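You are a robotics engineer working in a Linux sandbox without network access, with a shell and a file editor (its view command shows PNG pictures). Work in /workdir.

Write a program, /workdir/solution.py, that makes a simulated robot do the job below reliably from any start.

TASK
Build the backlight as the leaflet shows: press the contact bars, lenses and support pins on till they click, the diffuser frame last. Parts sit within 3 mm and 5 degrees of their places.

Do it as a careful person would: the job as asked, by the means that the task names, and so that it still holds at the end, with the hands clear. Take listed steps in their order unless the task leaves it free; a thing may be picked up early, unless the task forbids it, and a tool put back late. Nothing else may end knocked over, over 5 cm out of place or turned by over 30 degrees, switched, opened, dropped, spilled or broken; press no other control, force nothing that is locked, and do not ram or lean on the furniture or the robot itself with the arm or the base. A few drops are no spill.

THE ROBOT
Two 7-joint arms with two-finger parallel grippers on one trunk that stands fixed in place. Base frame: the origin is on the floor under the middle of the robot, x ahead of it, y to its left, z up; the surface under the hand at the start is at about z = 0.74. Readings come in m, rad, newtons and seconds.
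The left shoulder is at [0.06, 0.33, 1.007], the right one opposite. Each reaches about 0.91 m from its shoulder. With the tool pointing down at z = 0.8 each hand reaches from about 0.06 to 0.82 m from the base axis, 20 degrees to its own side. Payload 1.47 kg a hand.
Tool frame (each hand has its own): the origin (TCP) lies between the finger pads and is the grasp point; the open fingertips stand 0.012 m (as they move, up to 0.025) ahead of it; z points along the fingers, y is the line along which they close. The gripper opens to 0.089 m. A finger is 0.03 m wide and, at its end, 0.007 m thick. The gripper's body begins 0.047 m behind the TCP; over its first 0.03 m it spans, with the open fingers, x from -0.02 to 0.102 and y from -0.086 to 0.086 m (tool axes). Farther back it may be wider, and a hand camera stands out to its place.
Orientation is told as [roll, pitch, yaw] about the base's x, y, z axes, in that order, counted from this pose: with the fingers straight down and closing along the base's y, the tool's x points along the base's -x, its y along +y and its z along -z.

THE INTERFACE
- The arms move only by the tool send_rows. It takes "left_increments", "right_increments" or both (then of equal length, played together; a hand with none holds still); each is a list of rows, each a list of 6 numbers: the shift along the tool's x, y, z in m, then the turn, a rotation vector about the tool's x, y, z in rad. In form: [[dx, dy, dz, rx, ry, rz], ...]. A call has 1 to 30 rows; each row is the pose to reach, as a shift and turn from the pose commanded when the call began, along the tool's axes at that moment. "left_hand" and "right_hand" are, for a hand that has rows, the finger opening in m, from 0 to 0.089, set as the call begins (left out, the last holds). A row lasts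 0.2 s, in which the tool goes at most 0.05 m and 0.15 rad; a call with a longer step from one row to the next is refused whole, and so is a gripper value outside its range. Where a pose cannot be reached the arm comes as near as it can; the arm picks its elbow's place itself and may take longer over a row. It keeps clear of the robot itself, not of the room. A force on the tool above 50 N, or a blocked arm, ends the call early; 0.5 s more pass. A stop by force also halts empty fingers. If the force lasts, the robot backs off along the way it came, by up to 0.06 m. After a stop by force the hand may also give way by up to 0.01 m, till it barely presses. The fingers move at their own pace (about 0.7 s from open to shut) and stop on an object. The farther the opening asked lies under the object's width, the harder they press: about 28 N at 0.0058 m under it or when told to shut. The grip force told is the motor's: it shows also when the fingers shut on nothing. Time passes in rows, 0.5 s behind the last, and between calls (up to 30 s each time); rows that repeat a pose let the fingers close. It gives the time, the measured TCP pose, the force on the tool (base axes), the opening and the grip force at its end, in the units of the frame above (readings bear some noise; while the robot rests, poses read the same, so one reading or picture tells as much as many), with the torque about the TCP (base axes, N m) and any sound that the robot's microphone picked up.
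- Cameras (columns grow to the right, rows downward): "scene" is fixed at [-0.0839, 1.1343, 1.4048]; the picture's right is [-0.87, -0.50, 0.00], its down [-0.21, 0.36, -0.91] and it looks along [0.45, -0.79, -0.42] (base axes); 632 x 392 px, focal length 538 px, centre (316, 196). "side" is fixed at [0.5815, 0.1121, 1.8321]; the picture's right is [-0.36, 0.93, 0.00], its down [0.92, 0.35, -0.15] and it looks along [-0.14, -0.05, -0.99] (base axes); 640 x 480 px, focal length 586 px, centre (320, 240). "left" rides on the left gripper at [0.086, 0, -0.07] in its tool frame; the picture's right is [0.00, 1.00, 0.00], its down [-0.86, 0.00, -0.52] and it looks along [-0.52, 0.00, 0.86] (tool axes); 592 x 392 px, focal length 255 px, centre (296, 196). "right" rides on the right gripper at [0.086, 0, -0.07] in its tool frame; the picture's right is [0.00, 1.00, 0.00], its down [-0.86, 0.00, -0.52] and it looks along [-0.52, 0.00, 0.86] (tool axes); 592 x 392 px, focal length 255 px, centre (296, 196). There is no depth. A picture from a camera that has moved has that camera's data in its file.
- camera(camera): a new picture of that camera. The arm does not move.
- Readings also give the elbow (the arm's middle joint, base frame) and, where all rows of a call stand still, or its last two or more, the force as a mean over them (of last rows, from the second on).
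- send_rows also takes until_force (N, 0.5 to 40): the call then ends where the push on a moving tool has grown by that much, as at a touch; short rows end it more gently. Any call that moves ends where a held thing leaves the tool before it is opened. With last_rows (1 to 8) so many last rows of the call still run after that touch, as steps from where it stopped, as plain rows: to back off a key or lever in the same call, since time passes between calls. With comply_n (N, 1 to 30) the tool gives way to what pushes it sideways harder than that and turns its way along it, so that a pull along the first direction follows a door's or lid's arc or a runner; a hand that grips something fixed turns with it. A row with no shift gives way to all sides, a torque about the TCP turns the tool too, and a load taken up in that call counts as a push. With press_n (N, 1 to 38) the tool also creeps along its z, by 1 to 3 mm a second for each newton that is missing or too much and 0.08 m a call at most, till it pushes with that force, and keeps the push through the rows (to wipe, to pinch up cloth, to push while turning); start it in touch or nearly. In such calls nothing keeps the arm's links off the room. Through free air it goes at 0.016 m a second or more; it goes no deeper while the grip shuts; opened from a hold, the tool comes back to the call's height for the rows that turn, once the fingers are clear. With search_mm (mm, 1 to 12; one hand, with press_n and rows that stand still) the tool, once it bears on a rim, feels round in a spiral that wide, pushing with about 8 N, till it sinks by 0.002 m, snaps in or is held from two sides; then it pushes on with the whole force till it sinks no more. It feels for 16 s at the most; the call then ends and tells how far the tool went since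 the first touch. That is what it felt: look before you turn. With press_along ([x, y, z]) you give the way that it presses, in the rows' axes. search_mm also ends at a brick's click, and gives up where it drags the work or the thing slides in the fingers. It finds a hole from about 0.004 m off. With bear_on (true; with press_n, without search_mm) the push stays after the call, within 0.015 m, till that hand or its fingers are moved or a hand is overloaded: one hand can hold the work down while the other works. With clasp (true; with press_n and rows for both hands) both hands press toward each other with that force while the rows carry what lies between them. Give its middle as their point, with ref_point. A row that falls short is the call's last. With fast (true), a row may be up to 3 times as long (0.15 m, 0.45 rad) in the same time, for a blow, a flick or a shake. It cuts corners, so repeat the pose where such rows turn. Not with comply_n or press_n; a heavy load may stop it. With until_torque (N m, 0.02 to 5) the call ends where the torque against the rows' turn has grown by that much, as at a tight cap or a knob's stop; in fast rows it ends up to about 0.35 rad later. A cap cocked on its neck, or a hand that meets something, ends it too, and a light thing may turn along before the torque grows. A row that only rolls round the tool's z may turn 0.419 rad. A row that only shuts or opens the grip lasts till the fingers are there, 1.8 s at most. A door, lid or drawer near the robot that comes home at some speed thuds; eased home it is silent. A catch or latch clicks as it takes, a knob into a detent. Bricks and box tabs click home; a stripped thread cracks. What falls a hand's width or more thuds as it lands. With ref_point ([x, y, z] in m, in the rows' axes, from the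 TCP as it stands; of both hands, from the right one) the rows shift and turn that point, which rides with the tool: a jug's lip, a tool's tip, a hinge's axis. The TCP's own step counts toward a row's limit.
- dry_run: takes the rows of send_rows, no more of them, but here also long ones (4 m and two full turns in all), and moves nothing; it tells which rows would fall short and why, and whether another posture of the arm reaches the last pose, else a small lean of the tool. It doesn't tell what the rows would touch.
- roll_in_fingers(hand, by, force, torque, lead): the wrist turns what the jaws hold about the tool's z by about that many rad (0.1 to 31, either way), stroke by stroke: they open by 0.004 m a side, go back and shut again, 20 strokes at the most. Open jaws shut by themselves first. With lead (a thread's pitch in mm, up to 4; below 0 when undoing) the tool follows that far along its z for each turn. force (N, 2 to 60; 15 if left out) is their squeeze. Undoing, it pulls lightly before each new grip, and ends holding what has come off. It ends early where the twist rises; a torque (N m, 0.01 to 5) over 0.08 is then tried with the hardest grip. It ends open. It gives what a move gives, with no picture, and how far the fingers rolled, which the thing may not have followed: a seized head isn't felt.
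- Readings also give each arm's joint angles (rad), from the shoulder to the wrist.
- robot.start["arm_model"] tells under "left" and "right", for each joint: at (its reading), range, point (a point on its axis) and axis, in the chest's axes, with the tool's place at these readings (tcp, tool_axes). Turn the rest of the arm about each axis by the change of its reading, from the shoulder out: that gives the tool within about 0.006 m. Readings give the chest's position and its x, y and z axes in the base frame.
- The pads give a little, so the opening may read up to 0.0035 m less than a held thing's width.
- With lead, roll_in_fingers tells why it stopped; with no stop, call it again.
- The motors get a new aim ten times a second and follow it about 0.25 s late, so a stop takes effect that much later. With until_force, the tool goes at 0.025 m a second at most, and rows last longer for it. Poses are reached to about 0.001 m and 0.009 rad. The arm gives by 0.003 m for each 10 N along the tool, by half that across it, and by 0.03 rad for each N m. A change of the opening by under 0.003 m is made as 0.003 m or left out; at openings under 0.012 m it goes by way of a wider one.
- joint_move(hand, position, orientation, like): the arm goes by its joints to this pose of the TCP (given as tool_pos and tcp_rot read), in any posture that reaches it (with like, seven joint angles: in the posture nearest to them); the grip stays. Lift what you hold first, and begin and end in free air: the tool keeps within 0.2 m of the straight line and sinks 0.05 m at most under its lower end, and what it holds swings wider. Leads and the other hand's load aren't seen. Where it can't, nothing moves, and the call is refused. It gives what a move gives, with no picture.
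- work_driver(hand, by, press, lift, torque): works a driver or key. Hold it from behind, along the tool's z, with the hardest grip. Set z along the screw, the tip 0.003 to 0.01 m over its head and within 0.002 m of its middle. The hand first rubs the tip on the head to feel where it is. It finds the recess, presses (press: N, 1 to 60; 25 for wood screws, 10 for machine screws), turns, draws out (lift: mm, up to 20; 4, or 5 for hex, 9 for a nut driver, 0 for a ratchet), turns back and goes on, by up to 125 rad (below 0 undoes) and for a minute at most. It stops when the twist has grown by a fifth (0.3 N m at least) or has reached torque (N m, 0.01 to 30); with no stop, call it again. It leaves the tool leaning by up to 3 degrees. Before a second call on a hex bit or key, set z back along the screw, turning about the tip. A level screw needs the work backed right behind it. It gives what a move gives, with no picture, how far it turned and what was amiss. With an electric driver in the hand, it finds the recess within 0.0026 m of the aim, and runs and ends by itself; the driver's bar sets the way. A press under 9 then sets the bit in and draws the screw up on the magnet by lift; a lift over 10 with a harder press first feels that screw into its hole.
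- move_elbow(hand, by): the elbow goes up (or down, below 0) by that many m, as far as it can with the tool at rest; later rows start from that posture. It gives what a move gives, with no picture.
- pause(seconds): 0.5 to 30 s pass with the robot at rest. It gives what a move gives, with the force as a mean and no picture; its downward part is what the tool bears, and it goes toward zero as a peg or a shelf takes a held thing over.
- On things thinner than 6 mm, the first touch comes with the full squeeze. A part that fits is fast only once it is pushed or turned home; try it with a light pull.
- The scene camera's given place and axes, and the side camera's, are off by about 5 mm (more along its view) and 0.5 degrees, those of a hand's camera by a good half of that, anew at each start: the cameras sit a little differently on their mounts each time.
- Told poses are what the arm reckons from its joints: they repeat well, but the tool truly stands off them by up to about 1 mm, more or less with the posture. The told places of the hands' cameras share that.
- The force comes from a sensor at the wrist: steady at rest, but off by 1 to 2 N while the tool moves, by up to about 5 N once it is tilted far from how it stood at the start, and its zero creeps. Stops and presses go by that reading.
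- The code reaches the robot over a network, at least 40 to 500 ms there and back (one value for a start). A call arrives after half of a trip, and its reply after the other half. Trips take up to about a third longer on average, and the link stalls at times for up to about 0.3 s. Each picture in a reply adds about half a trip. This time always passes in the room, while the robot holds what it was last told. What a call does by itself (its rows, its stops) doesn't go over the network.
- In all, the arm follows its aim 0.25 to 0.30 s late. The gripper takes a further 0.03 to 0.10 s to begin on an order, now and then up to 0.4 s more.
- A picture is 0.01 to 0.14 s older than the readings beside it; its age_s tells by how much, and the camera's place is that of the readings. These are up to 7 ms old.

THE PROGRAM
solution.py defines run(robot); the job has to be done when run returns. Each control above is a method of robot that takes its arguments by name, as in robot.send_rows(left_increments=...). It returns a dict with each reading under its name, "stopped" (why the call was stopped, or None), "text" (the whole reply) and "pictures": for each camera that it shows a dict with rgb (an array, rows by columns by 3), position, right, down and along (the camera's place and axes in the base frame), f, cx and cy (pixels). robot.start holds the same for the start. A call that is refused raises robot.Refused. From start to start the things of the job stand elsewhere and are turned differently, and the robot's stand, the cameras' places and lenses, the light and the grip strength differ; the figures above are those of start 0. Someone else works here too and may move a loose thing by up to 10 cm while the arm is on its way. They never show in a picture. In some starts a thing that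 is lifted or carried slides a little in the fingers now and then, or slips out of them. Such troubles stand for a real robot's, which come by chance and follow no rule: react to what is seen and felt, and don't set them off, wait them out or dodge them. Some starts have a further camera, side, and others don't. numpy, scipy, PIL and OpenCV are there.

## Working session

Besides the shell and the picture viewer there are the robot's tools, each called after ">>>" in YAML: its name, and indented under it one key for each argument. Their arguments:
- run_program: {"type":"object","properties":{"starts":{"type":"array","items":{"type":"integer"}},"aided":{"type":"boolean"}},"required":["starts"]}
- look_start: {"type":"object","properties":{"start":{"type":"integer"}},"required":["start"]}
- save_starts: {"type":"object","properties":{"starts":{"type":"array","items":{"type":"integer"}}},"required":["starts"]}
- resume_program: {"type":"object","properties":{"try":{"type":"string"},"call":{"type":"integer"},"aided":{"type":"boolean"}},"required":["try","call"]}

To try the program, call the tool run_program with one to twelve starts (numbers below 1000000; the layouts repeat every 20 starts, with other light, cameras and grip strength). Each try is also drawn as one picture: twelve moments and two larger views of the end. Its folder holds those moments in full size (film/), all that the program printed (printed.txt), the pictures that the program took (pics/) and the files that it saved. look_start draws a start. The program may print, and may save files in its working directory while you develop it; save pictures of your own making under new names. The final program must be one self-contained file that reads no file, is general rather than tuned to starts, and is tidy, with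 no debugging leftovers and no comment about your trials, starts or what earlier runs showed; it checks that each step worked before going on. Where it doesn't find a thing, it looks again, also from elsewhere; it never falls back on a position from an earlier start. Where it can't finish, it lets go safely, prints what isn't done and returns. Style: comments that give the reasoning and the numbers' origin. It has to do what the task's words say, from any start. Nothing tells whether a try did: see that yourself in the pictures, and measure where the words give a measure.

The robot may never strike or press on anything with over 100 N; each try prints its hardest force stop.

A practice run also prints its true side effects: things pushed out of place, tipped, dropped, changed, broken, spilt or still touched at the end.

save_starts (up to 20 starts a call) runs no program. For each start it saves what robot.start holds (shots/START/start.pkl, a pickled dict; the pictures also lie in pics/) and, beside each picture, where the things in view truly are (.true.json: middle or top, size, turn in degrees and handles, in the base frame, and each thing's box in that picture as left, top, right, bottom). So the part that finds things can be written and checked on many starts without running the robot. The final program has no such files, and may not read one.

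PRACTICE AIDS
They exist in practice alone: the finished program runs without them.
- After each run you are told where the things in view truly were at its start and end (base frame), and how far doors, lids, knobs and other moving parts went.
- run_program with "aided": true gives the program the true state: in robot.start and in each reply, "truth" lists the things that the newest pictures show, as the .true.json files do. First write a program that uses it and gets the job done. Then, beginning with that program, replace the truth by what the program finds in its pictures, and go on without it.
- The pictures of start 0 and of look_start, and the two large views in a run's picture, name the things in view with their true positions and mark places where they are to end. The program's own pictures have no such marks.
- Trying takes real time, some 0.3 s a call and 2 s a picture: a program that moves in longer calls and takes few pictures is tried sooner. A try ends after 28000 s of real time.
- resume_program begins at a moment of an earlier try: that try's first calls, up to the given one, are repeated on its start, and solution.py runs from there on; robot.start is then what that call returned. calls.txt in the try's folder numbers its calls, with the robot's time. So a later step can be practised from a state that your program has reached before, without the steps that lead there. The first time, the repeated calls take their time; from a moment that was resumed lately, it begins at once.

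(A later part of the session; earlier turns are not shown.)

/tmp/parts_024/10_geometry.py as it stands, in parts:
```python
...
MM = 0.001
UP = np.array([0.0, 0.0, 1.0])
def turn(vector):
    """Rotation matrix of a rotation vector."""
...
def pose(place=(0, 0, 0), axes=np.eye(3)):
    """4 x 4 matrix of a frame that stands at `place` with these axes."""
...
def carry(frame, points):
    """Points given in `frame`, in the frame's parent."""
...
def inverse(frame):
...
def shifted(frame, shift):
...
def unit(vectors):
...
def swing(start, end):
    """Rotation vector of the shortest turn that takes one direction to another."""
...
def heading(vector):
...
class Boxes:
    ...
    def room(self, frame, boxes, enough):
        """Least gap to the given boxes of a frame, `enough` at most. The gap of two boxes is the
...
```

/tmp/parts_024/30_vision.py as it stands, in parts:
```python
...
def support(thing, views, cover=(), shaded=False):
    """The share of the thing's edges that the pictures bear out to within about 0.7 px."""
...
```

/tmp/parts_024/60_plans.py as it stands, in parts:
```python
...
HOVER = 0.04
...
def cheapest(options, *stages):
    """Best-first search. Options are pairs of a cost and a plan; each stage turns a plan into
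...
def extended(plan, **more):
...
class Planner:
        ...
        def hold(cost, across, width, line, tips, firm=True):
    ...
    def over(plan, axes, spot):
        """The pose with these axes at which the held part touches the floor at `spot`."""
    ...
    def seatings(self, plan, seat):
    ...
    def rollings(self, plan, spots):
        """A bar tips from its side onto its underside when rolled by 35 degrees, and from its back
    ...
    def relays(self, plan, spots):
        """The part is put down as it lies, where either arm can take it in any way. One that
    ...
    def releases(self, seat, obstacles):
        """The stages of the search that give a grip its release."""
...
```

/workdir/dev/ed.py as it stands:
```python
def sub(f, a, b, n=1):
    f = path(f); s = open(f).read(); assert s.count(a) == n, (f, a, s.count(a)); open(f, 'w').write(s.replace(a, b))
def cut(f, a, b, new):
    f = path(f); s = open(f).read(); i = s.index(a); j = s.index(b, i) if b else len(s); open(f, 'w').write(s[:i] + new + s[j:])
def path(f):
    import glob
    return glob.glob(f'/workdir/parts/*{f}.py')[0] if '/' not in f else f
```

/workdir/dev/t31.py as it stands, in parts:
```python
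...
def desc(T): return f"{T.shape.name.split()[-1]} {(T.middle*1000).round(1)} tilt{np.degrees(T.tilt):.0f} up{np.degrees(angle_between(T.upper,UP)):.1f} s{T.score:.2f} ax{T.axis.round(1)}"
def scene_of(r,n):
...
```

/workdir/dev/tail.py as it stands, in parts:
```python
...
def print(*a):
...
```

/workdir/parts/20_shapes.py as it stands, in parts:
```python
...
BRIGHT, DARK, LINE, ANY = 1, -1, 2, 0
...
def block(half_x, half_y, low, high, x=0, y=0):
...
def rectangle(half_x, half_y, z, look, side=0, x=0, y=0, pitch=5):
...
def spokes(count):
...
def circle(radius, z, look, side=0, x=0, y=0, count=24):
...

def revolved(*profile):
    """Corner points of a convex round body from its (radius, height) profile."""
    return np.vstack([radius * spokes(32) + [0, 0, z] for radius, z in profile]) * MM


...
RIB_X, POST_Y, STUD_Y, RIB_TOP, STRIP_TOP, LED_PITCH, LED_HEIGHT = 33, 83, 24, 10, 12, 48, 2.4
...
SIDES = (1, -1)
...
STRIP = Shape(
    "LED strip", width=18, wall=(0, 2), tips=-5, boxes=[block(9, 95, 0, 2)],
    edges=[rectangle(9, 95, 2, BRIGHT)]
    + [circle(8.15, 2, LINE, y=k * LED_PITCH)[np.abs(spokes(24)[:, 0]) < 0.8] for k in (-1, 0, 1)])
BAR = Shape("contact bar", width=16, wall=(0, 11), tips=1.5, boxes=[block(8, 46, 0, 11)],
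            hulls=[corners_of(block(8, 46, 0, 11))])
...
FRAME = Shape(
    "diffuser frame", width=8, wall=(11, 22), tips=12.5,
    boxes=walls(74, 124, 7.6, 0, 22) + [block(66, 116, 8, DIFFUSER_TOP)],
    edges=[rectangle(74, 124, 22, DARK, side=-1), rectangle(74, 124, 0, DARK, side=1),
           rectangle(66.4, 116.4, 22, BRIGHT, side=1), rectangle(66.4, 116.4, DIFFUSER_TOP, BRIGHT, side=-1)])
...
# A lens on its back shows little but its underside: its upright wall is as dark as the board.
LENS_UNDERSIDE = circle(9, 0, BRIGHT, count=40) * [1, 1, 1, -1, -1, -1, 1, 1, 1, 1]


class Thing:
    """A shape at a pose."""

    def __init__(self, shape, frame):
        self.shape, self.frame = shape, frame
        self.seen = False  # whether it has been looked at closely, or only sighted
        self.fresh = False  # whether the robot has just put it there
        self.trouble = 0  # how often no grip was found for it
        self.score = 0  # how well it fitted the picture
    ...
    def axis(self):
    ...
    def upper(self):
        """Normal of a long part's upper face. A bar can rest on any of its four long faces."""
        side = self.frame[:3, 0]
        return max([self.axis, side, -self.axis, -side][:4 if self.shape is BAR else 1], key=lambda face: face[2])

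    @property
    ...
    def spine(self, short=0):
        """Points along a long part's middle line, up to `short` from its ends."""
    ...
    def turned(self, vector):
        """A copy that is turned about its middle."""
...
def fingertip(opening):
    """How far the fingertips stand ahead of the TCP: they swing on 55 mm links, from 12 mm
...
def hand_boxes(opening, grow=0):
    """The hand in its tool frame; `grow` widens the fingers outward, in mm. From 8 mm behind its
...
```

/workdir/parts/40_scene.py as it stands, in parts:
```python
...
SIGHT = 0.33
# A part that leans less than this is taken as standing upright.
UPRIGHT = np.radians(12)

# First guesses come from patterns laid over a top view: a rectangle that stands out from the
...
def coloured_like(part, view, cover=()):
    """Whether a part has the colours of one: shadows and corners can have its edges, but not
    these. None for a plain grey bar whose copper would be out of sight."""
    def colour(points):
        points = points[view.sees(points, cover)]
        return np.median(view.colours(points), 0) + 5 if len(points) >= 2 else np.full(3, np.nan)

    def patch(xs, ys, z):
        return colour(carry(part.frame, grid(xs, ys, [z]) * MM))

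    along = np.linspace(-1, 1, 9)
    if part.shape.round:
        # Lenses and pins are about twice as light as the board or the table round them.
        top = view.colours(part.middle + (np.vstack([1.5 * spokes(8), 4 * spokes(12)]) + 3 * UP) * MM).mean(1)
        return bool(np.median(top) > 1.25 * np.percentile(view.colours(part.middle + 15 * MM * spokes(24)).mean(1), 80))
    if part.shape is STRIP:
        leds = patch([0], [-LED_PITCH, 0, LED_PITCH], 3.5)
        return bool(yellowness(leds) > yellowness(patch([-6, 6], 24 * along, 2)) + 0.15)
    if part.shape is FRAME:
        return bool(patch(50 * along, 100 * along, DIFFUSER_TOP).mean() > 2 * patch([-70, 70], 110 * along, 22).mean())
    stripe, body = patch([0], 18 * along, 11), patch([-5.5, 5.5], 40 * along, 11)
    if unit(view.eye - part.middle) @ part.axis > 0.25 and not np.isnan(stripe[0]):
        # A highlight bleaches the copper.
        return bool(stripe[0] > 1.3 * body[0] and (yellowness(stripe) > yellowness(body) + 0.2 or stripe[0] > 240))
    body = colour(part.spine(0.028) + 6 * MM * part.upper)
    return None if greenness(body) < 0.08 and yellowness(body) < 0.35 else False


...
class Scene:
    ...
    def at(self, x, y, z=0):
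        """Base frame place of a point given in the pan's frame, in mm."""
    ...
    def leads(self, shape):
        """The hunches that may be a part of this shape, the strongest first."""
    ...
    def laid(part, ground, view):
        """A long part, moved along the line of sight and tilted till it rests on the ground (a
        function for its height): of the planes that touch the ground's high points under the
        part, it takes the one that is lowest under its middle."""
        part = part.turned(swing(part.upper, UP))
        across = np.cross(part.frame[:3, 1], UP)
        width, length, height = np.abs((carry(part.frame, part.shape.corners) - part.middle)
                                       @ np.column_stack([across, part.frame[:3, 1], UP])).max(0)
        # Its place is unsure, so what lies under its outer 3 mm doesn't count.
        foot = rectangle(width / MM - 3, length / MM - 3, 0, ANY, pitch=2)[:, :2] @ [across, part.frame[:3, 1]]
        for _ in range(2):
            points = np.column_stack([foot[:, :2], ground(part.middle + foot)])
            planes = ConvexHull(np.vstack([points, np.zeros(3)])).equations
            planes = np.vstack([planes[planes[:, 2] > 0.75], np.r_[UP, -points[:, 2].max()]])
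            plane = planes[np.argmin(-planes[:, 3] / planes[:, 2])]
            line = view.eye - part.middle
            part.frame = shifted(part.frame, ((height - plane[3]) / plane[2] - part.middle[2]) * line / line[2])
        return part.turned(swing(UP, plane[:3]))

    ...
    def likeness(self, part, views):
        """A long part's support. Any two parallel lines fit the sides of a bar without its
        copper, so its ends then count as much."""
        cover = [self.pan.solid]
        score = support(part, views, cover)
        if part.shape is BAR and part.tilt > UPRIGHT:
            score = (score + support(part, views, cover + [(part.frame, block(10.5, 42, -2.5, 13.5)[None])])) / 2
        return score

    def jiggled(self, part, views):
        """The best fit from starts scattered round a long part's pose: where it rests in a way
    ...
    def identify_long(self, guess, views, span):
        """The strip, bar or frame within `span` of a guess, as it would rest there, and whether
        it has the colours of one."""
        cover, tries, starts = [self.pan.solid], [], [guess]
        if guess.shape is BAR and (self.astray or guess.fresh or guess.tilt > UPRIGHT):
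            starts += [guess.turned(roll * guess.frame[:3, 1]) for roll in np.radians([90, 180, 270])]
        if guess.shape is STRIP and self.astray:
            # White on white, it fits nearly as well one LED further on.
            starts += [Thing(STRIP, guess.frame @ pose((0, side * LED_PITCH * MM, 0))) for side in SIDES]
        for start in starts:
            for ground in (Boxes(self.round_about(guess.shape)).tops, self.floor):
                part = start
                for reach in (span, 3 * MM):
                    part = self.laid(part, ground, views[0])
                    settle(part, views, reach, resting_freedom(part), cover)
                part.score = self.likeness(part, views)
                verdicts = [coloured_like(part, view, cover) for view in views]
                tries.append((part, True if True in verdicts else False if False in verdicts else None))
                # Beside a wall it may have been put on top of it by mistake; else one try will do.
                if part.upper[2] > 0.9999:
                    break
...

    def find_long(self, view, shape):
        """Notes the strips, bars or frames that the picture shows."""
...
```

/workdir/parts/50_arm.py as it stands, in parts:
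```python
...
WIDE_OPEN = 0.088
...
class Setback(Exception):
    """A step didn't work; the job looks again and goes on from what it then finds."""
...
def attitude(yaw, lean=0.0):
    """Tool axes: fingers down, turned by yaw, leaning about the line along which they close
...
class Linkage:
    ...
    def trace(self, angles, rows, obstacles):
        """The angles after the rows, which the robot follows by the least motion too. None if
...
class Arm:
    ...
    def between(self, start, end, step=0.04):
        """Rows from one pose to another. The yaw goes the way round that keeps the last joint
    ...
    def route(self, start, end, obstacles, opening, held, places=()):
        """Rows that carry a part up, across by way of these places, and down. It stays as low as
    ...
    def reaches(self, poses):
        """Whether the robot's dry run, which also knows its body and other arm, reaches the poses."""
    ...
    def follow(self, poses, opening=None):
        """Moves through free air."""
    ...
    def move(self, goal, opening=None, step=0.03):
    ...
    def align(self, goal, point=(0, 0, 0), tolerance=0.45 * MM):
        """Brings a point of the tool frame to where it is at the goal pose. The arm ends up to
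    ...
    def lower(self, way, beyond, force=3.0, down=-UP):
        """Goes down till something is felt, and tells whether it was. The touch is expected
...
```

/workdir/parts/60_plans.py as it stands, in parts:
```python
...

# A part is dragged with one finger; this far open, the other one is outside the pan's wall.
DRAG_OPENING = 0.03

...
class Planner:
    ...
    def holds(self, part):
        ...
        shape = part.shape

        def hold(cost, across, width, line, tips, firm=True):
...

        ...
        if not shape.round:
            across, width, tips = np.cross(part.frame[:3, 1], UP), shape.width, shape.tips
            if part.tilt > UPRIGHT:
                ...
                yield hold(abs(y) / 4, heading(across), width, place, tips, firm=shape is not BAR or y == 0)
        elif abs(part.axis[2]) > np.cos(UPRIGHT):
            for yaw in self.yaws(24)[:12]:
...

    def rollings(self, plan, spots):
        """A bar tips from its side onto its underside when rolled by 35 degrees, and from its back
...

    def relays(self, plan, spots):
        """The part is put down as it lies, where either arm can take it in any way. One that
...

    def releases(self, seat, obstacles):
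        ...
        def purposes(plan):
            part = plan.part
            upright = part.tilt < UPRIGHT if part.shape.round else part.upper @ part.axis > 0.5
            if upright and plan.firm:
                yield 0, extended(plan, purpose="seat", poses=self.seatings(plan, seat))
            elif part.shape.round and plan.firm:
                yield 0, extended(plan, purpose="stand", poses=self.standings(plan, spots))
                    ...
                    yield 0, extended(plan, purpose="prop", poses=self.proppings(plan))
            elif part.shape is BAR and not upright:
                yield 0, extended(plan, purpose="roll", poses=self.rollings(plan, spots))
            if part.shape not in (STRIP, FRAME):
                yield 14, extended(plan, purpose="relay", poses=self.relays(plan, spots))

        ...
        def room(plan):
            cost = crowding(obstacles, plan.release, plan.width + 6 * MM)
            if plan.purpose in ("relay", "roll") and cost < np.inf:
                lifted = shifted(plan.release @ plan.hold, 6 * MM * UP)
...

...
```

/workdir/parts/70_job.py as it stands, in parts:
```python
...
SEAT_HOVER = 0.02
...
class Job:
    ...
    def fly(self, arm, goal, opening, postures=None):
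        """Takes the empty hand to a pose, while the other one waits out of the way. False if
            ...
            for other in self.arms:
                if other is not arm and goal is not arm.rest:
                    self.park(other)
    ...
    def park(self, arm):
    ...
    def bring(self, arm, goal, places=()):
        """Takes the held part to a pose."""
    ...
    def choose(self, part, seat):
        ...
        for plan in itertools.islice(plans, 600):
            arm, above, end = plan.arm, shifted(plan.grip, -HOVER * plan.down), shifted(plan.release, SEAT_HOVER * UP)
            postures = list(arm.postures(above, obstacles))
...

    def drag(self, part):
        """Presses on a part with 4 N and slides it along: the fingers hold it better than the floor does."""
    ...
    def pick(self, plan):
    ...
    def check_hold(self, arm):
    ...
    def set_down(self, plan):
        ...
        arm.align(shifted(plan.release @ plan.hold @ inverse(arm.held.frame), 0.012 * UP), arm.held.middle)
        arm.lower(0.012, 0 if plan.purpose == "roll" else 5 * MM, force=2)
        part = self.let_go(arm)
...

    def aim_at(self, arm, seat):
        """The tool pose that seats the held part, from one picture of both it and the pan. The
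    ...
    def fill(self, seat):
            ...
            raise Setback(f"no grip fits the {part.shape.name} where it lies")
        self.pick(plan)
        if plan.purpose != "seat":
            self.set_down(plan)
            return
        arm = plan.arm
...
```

```bash
cd /workdir; rm -rf /tmp/parts_026; cp -r parts /tmp/parts_026; cat > /tmp/e.py <<'E'
exec(open('/workdir/dev/ed.py').read())
# shapes
sub('shapes','''def revolved(''','''def on_face(rows, side):
    """Edges of the top (side 1) or the underside (-1), which show only from that side."""
    return np.column_stack([rows[:, :3], side * rows[:, 3:6], np.tile(side * UP, (len(rows), 1)), rows[:, 9]])


def revolved(''')
sub('shapes','''    edges=[rectangle(9, 95, 2, BRIGHT)]
    + [circle(8.15, 2, LINE, y=k * LED_PITCH)[np.abs(spokes(24)[:, 0]) < 0.8] for k in (-1, 0, 1)])''',
'''    edges=[on_face(rectangle(9, 95, 2, BRIGHT), 1), on_face(rectangle(9, 95, 0, ANY), -1)]
    + [on_face(circle(8.15, 2, LINE, y=k * LED_PITCH)[np.abs(spokes(24)[:, 0]) < 0.8], 1) for k in (-1, 0, 1)]
    + [on_face(circle(2.2, 0, DARK, y=s * POST_Y, count=12), -1) for s in SIDES])''')
sub('shapes','LENS_UNDERSIDE = circle(9, 0, BRIGHT, count=40) * [1, 1, 1, -1, -1, -1, 1, 1, 1, 1]','LENS_UNDERSIDE = on_face(circle(9, 0, BRIGHT, count=40), -1)')
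sub('shapes','''A bar can rest on any of its four long faces."""
        side = self.frame[:3, 0]
        return max([self.axis, side, -self.axis, -side][:4 if self.shape is BAR else 1], key=lambda face: face[2])
''','''A strip can rest on two of its faces, a bar on four."""
        faces = [self.axis, -self.axis, self.frame[:3, 0], -self.frame[:3, 0]]
        return max(faces[:{STRIP: 2, BAR: 4}.get(self.shape, 1)], key=lambda face: face[2])

    @property
    def tumbled(self):
        """Whether it lies on its side or back, however the ground under it slopes."""
        return self.tilt > UPRIGHT if self.shape.round else self.upper @ self.axis < 0.5
''')
sub('scene','''# A part that leans less than this is taken as standing upright.
UPRIGHT = np.radians(12)
''','')
sub('shapes','''class Thing:''','''# A lens or pin that leans less than this is taken as standing upright.
UPRIGHT = np.radians(12)


class Thing:''')
# scene
sub('scene','''    these. None for a plain grey bar whose copper would be out of sight."""''','''    these. None for a plain white strip or grey bar whose LEDs or copper would be out of sight."""''')
sub('scene','''    if part.shape is STRIP:
        leds''','''    if part.shape is STRIP and not part.tumbled:
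        leds''')
sub('scene','''    if unit(view.eye - part.middle) @ part.axis > 0.25 and not np.isnan(stripe[0]):''','''    if part.shape is BAR and unit(view.eye - part.middle) @ part.axis > 0.25 and not np.isnan(stripe[0]):''')
sub('scene','''    body = colour(part.spine(0.028) + 6 * MM * part.upper)''','''    body = colour(part.spine(0.028) + part.shape.corners[:, 2].max() / 2 * part.upper)''')
sub('scene','''        # Its place is unsure, so what lies''','''        height += LED_HEIGHT * MM * (part.shape is STRIP and part.tumbled)
        # Its place is unsure, so what lies''')
cut('scene','''        """A long part's support.''','''        return score

    def jiggled''','''        """A long part's support. Any two parallel lines fit the sides of one that doesn't show its
        top, so its ends (with a strip's holes) then count as much."""
        cover = [self.pan.solid]
        score = support(part, views, cover)
        if part.tumbled:
            middle = block(10.5, 42, -2.5, 13.5) if part.shape is BAR else block(11.5, 76, -2.5, 4.5)
            score = (score + support(part, views, cover + [(part.frame, middle[None])])) / 2
''')
cut('scene','''        if guess.shape is BAR and (self.astray or guess.fresh''','''        for start in starts:''','''        if self.astray or guess.fresh or guess.tumbled:
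            rolls = {BAR: (90, 180, 270), STRIP: (180,)}.get(guess.shape, ())
            starts += [guess.turned(roll * guess.frame[:3, 1]) for roll in np.radians(rolls)]
        if guess.shape is STRIP and self.astray:
            # White on white, it fits nearly as well one LED further on.
            starts += [Thing(STRIP, start.frame @ pose((0, side * LED_PITCH * MM, 0)))
                       for start in starts for side in SIDES if not start.tumbled]
''')
# plans
cut('plans','''            across, width, tips = np.cross(part.frame[:3, 1], UP)''','''        elif abs(part.axis[2]) > np.cos(UPRIGHT):''','''            across, width = np.cross(part.frame[:3, 1], UP), shape.width
            if part.tumbled:
                line = part.middle + np.outer(np.linspace(-1, 1, 15) * (part.middle[2] - part.bottom), UP)
                width = np.ptp(carry(part.frame, shape.corners) @ across)
            # The frame is taken by the bezel of a long side. A bar is pressed home by its middle.
            ys = (0, HALF_EACH, -HALF_EACH) + (52, -52, 80, -80) * (shape is STRIP)
            for x, y in itertools.product((70.2, -70.2) if shape is FRAME else (0,), ys):
                place = line + part.frame[:3, :3] @ [x, y, 0] * MM
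                yield hold(abs(y) / 4, heading(across), width, place, shape.tips, firm=shape is not BAR or y == 0)
''')
sub('plans','''
# A part is dragged with one''','''# Two hands that hold a bar this far (mm) from its middle have 16 mm between their bodies.
HALF_EACH = 28
# A part is dragged with one''')
cut('plans','    def rollings(','    def relays(','''    def handovers(self, plan):
        """A strip or bar that has tumbled is turned by handing it over. The hands meet over the rails,
        each from its own side, 90 or 180 degrees apart, high enough for the wrists."""
        roll = np.pi / 2 if plan.part.upper @ plan.part.axis < -0.5 else np.pi / 4
        for x, height, skew, yaw in itertools.product((-140, -90), (0.07, 0.1), (0, 0.5, -0.5), (np.pi, 0)):
            place = self.scene.at(x, 0) * [1, 0, 1] + (height + 0.04 * roll) * UP
            axes = turn(skew * UP) @ turn([-plan.arm.side * roll, 0, 0]) @ attitude(yaw)
            tool = pose(place - axes @ carry(plan.hold, plan.part.shape.boxes[0].mean(0)), axes)
            if (axes @ plan.hold[:3, 2])[2] > -0.1:
                yield abs(skew) + 30 * height + abs(x + 140) / 25, tool

    def reception(self, plan, obstacles):
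        """How the other arm takes the free end of a part that is held out: the pose beside it with
        the fingers down, the posture there and the rows from there. None if it can't."""
        arm = next(arm for arm in self.arms if arm is not plan.arm)
        shape, end = plan.part.shape, -np.sign(inverse(plan.hold)[1, 3]) * HALF_EACH * MM
        grips = [plan.release @ plan.hold @ pose((0, end, shape.tips + fingertip(shape.width)), attitude(side * np.pi / 2))
                 for side in SIDES]
        for grip in sorted(grips, key=arm.strain):
            near = grip @ pose(-HOVER * UP)
            beside = pose(near[:3, 3] - 0.08 * unit(grip[:3, 2] * [1, 1, 0]), turn(swing(grip[:3, 2], -UP)) @ grip[:3, :3])
            rows = arm.between(beside, near, 0.02) + [near]
            for posture in arm.postures(beside, obstacles):
                if (arm.linkage.trace(posture, rows + [grip], obstacles) is not None
                        and min(obstacles.room(row, hand_boxes(WIDE_OPEN), 0.01) for row in rows + [grip]) >= 0.01):
                    return SimpleNamespace(arm=arm, beside=beside, posture=posture, rows=rows, grip=grip)
        return None

''')
cut('plans','''            part = plan.part
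            upright =''','''            elif part.shape.round and plan.firm:''','''            part = plan.part
            if not part.tumbled and plan.firm:
                yield 0, extended(plan, purpose="seat", poses=self.seatings(plan, seat))
''')
sub('plans','''            elif part.shape is BAR and not upright:
                yield 0, extended(plan, purpose="roll", poses=self.rollings(plan, spots))
''','''            elif part.tumbled and not part.shape.round and abs(inverse(plan.hold)[1, 3]) > 0.02:
                yield 0, extended(plan, purpose="hand over", poses=self.handovers(plan))
''')
sub('plans','''            if part.shape not in (STRIP, FRAME):
                yield 14,''','''            if part.shape not in (STRIP, FRAME):
                yield 18,''')
sub('plans','''            if plan.purpose in ("relay", "roll") and cost < np.inf:''','''            if plan.purpose == "hand over" and cost < np.inf:
                plan.reception = self.reception(plan, obstacles)
                cost += 0 if plan.reception else np.inf
            if plan.purpose == "relay" and cost < np.inf:''')
# job
sub('job','''                if other is not arm and goal is not arm.rest:''','''                if other is not arm and not other.held and goal is not arm.rest:''')
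cut('job','''            arm, above, end = plan.arm, shifted(plan.grip, -HOVER''','''    def drag(self''','''            arm, above = plan.arm, shifted(plan.grip, -HOVER * plan.down)
            for way, rows, postures in self.courses(plan, seat, [plan.grip, above], list(arm.postures(above, obstacles))):
                if self.fly(arm, above, plan.opening, postures) and arm.reaches([plan.grip] * 3 + rows + rows[-1:]):
                    return extended(plan, way=way)
                refusals[arm] += 1
        return None

    def courses(self, plan, seat, first_rows, postures):
        """The ways to a plan's release, each with its rows and the postures from which the joints
        can follow them."""
        arm, obstacles = plan.arm, self.planner.obstacles(but=plan.part)
        ways = self.planner.ways(plan.part, seat) if plan.purpose == "seat" else [[]]
        for way in ways if postures else ():
            end, held = shifted(plan.release, SEAT_HOVER * UP), Thing(plan.part.shape, plan.hold)
            onward = arm.route(first_rows[-1], end, obstacles, plan.width, held, way)
            rows = [*first_rows, *(onward or ()), plan.release]
            fitting = [angles for angles in postures if onward and arm.linkage.trace(angles, rows, obstacles) is not None]
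            if fitting:
                yield way, rows, fitting

''')
sub('job','''        arm.lower(0.012, 0 if plan.purpose == "roll" else 5 * MM, force=2)''','''        arm.lower(0.012, 5 * MM, force=2)''')
sub('job','''    def aim_at(self''','''    def hand_over(self, plan, seat):
        """Gives the held part to the other hand, which then has it upright. Gives that hand's plan."""
        giver, taking, shape = plan.arm, plan.reception, plan.part.shape
        taker, opening = taking.arm, shape.width + 16 * MM
        self.bring(giver, shifted(plan.release, SEAT_HOVER * UP))
        giver.align(plan.release @ plan.hold @ inverse(giver.held.frame), giver.held.middle)
        self.check_hold(giver)
        if not self.fly(taker, taking.beside, opening, [taking.posture]):
            raise Setback("the other hand doesn't get there")
        taker.follow(taking.rows)
        taker.align(taking.grip)
        taker.grip(0)
        taken = abs(taker.opening - shape.width) < 2 * MM
        if taken:
            taker.held = Thing(shape, inverse(taking.grip) @ plan.release @ plan.hold)
            taker.width, taker.origin, giver.held = taker.opening, taking.beside, None
        idle = giver if taken else taker
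        idle.grip(opening)
        idle.move(idle.aim @ pose(-0.06 * UP), step=0.015)
        self.park(idle)
        if not taken:
            raise Setback(f"the other hand has missed the {shape.name}")
        taker.follow(taking.rows[::-1] + [taking.beside])
        plan = SimpleNamespace(arm=taker, part=taker.load, hold=taker.held.frame, grip=taker.aim, width=shape.width,
                               lean=0, firm=shape is STRIP)
        for plan in cheapest([(0, plan)], *self.planner.releases(seat, self.planner.obstacles())):
            for way, _, _ in self.courses(plan, seat, [taker.aim], [taker.angles]):
                return extended(plan, way=way)
        raise Setback(f"the {taker.name} arm can't take the {shape.name} any further")

    def aim_at(self''')
sub('job','''        self.pick(plan)
''','''        self.pick(plan)
        if plan.purpose == "hand over":
            plan = self.hand_over(plan, seat)
''')
E
python /tmp/e.py; cat > dev/t46.py <<'E'
exec(open('/workdir/dev/t31.py').read().split("if __name__")[0])
for r,n,ks in (('026_start144',0,(13,14,15,16)),('024_start126',0,(17,18,22)),('021_start130',1,(22,23,24,25))):
    for k in ks:
        S,V=scene_of(r,n); S.astray=True; t0=time.time(); v=V[k-1]; S.find_long(v,STRIP)
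        print(r,k,f'{time.time()-t0:.1f}s','LOOSE',[desc(t)[6:] for t in S.loose],'HUNCH',[desc(t)[6:-16] for t in S.leads(STRIP)[:3]],[(t['centre'],t['tilt']) for t in v.truth if 'strip' in t['name'] and t['tilt']>30])
E
python dev/t46.py; sed -n 1,14p dev/t35.py
```

```text
026_start144 13 2.3s LOOSE ['[306.4 -45.  760.3] tilt0 up0.0 s0.52 ax[0. 0. 1.]'] HUNCH ['[384.5  25.3 753.7] tilt180 up0.0 s0.81'] [([0.384, 0.025, 0.752], 180)]
026_start144 14 2.3s LOOSE [] HUNCH ['[305.5 -44.8 759.8] tilt0 up0.0 s0'] [([0.384, 0.025, 0.752], 180)]
026_start144 15 2.3s LOOSE [] HUNCH ['[384.5  26.  753.6] tilt180 up0.0 s0.63', '[306.6 -44.4 760.2] tilt0 up0.0 s0', '[417.  -64.7 756. ] tilt180 up0.0 s0.32'] [([0.384, 0.025, 0.752], 180)]
026_start144 16 2.3s LOOSE [] HUNCH ['[384.5  24.9 753.9] tilt180 up0.0 s0.78', '[305.9 -93.3 759.9] tilt4 up4.3 s0.52'] [([0.384, 0.025, 0.752], 180)]
024_start126 17 2.3s LOOSE ['[ 456.2 -144.7  760.4] tilt0 up0.0 s0.75 ax[0. 0. 1.]'] HUNCH ['[694.9 145.7 752.9] tilt180 up0.0 s0.32', '[575.2 146.1 752.9] tilt180 up0.0 s0.32'] [([0.636, -0.145, 0.757], 158)]
024_start126 18 2.4s LOOSE ['[ 456.  -144.6  760.5] tilt0 up0.0 s0.81 ax[0. 0. 1.]'] HUNCH [] [([0.636, -0.145, 0.757], 158)]
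024_start126 22 2.3s LOOSE [] HUNCH ['[657.  -80.3 772.6] tilt7 up7.1 s0.32 ax', '[ 766.1 -149.1  761.3] tilt180 up0.0 s0.31'] [([0.636, -0.145, 0.757], 158)]
021_start130 22 2.4s LOOSE [] HUNCH ['[441.6 -94.2 767.5] tilt4 up4.0 s1.00 ax', '[491.7 -95.  756.6] tilt180 up0.0 s0.68'] [([0.492, -0.094, 0.757], 161)]
021_start130 23 2.3s LOOSE [] HUNCH [] [([0.492, -0.094, 0.757], 161)]
021_start130 24 2.2s LOOSE [] HUNCH ['[ 444.2 -142.3  769.7] tilt2 up2.0 s0'] [([0.492, -0.094, 0.757], 161)]
021_start130 25 2.5s LOOSE [] HUNCH ['[490.7 -92.1 762.9] tilt149 up31.2 s0.95 ax', '[441.6 -99.7 760.6] tilt0 up0.0 s0.74'] [([0.492, -0.094, 0.757], 161)]
# planner coverage for small parts that fell into the pan
exec(open('/workdir/dev/lab.py').read())
def job_of(r,n):
    R=Replay(r); J=Job(R); M=mounts_of(r); S=J.scene; S.pan=Thing(PAN,M['pan']); S.seated=SEATS[:n]
    m=re.search(r'leaflet (\[.*?\])',open(rundir(r)+'/log.txt').read()); t=np.array(eval(m[1])); S.leaflet=Thing(LEAFLET,S.pan.frame@pose(t[:3]*MM,turn(np.radians(t[3:]))))
    for a in J.arms: a.aim=a.rest
    return J
def put(S,shape,x,y,tilt,h):
    p=Thing(shape,pose(axes=turn(np.radians(h)*UP)@turn([0,np.radians(tilt),0]))); w=S.at(x,y)
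    p.frame=shifted(p.frame,np.r_[(w-p.middle)[:2],S.floor(w[None])[0]-p.bottom]); return p
if __name__=='__main__':
  J=job_of('021_start122',int(sys.argv[1])); S=J.scene; B=Boxes(S.fixed())
  for shape,tilt,h in eval(sys.argv[2]):
    print(shape.name,tilt,h); t0=time.time()
```

```bash
cd /workdir; ls; ls parts dev; wc -l parts/*; cat dev/build.sh
```

```text
dev
lst.py
parts
pics
runs
shots
solution.py
start0
dev:
base.py
build.sh
cal1.py
cal3.npy
calls.py
crops.py
d1.py
d2.py
d3.py
d4.py
d5.py
drop.py
ed.py
held.py
lab.py
lg.sh
meas.py
mont.py
mount.py
mount26.npy
mount29.npy
mount3.npy
mount32.npy
mount37.npy
off.py
pan26.npy
pan29.npy
pan32.npy
pan37.npy
resume.py
show.py
stats.py
t1.py
t10.py
t11.py
t12.py
t13.py
t14.py
t15.py
t16.py
t2.py
t20.py
t21.py
t22.py
t23.py
t24.py
t25.py
t26.py
t3.py
t30.py
t31.py
t32.py
t33.py
t34.py
t35.py
t36.py
t4.py
t40.py
t41.py
t42.py
t43.py
t44.py
t45.py
t46.py
t5.py
t6.py
t7.py
t8.py
t9.py
tail.py
v1.py
x1.py
x2.py
x3.py
x4.py
zoom.py

parts:
00_head.py
10_geometry.py
20_shapes.py
30_vision.py
40_scene.py
50_arm.py
60_plans.py
70_job.py
    21 parts/00_head.py
   137 parts/10_geometry.py
   253 parts/20_shapes.py
   221 parts/30_vision.py
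   571 parts/40_scene.py
   326 parts/50_arm.py
   410 parts/60_plans.py
   576 parts/70_job.py
  2515 total
#!/bin/bash
cd /workdir; cat parts/*.py > solution.py
[ "$1" = final ] || cat dev/tail.py $2 >> solution.py
python -c "import ast;ast.parse(open('solution.py').read())" && wc -l solution.py
```

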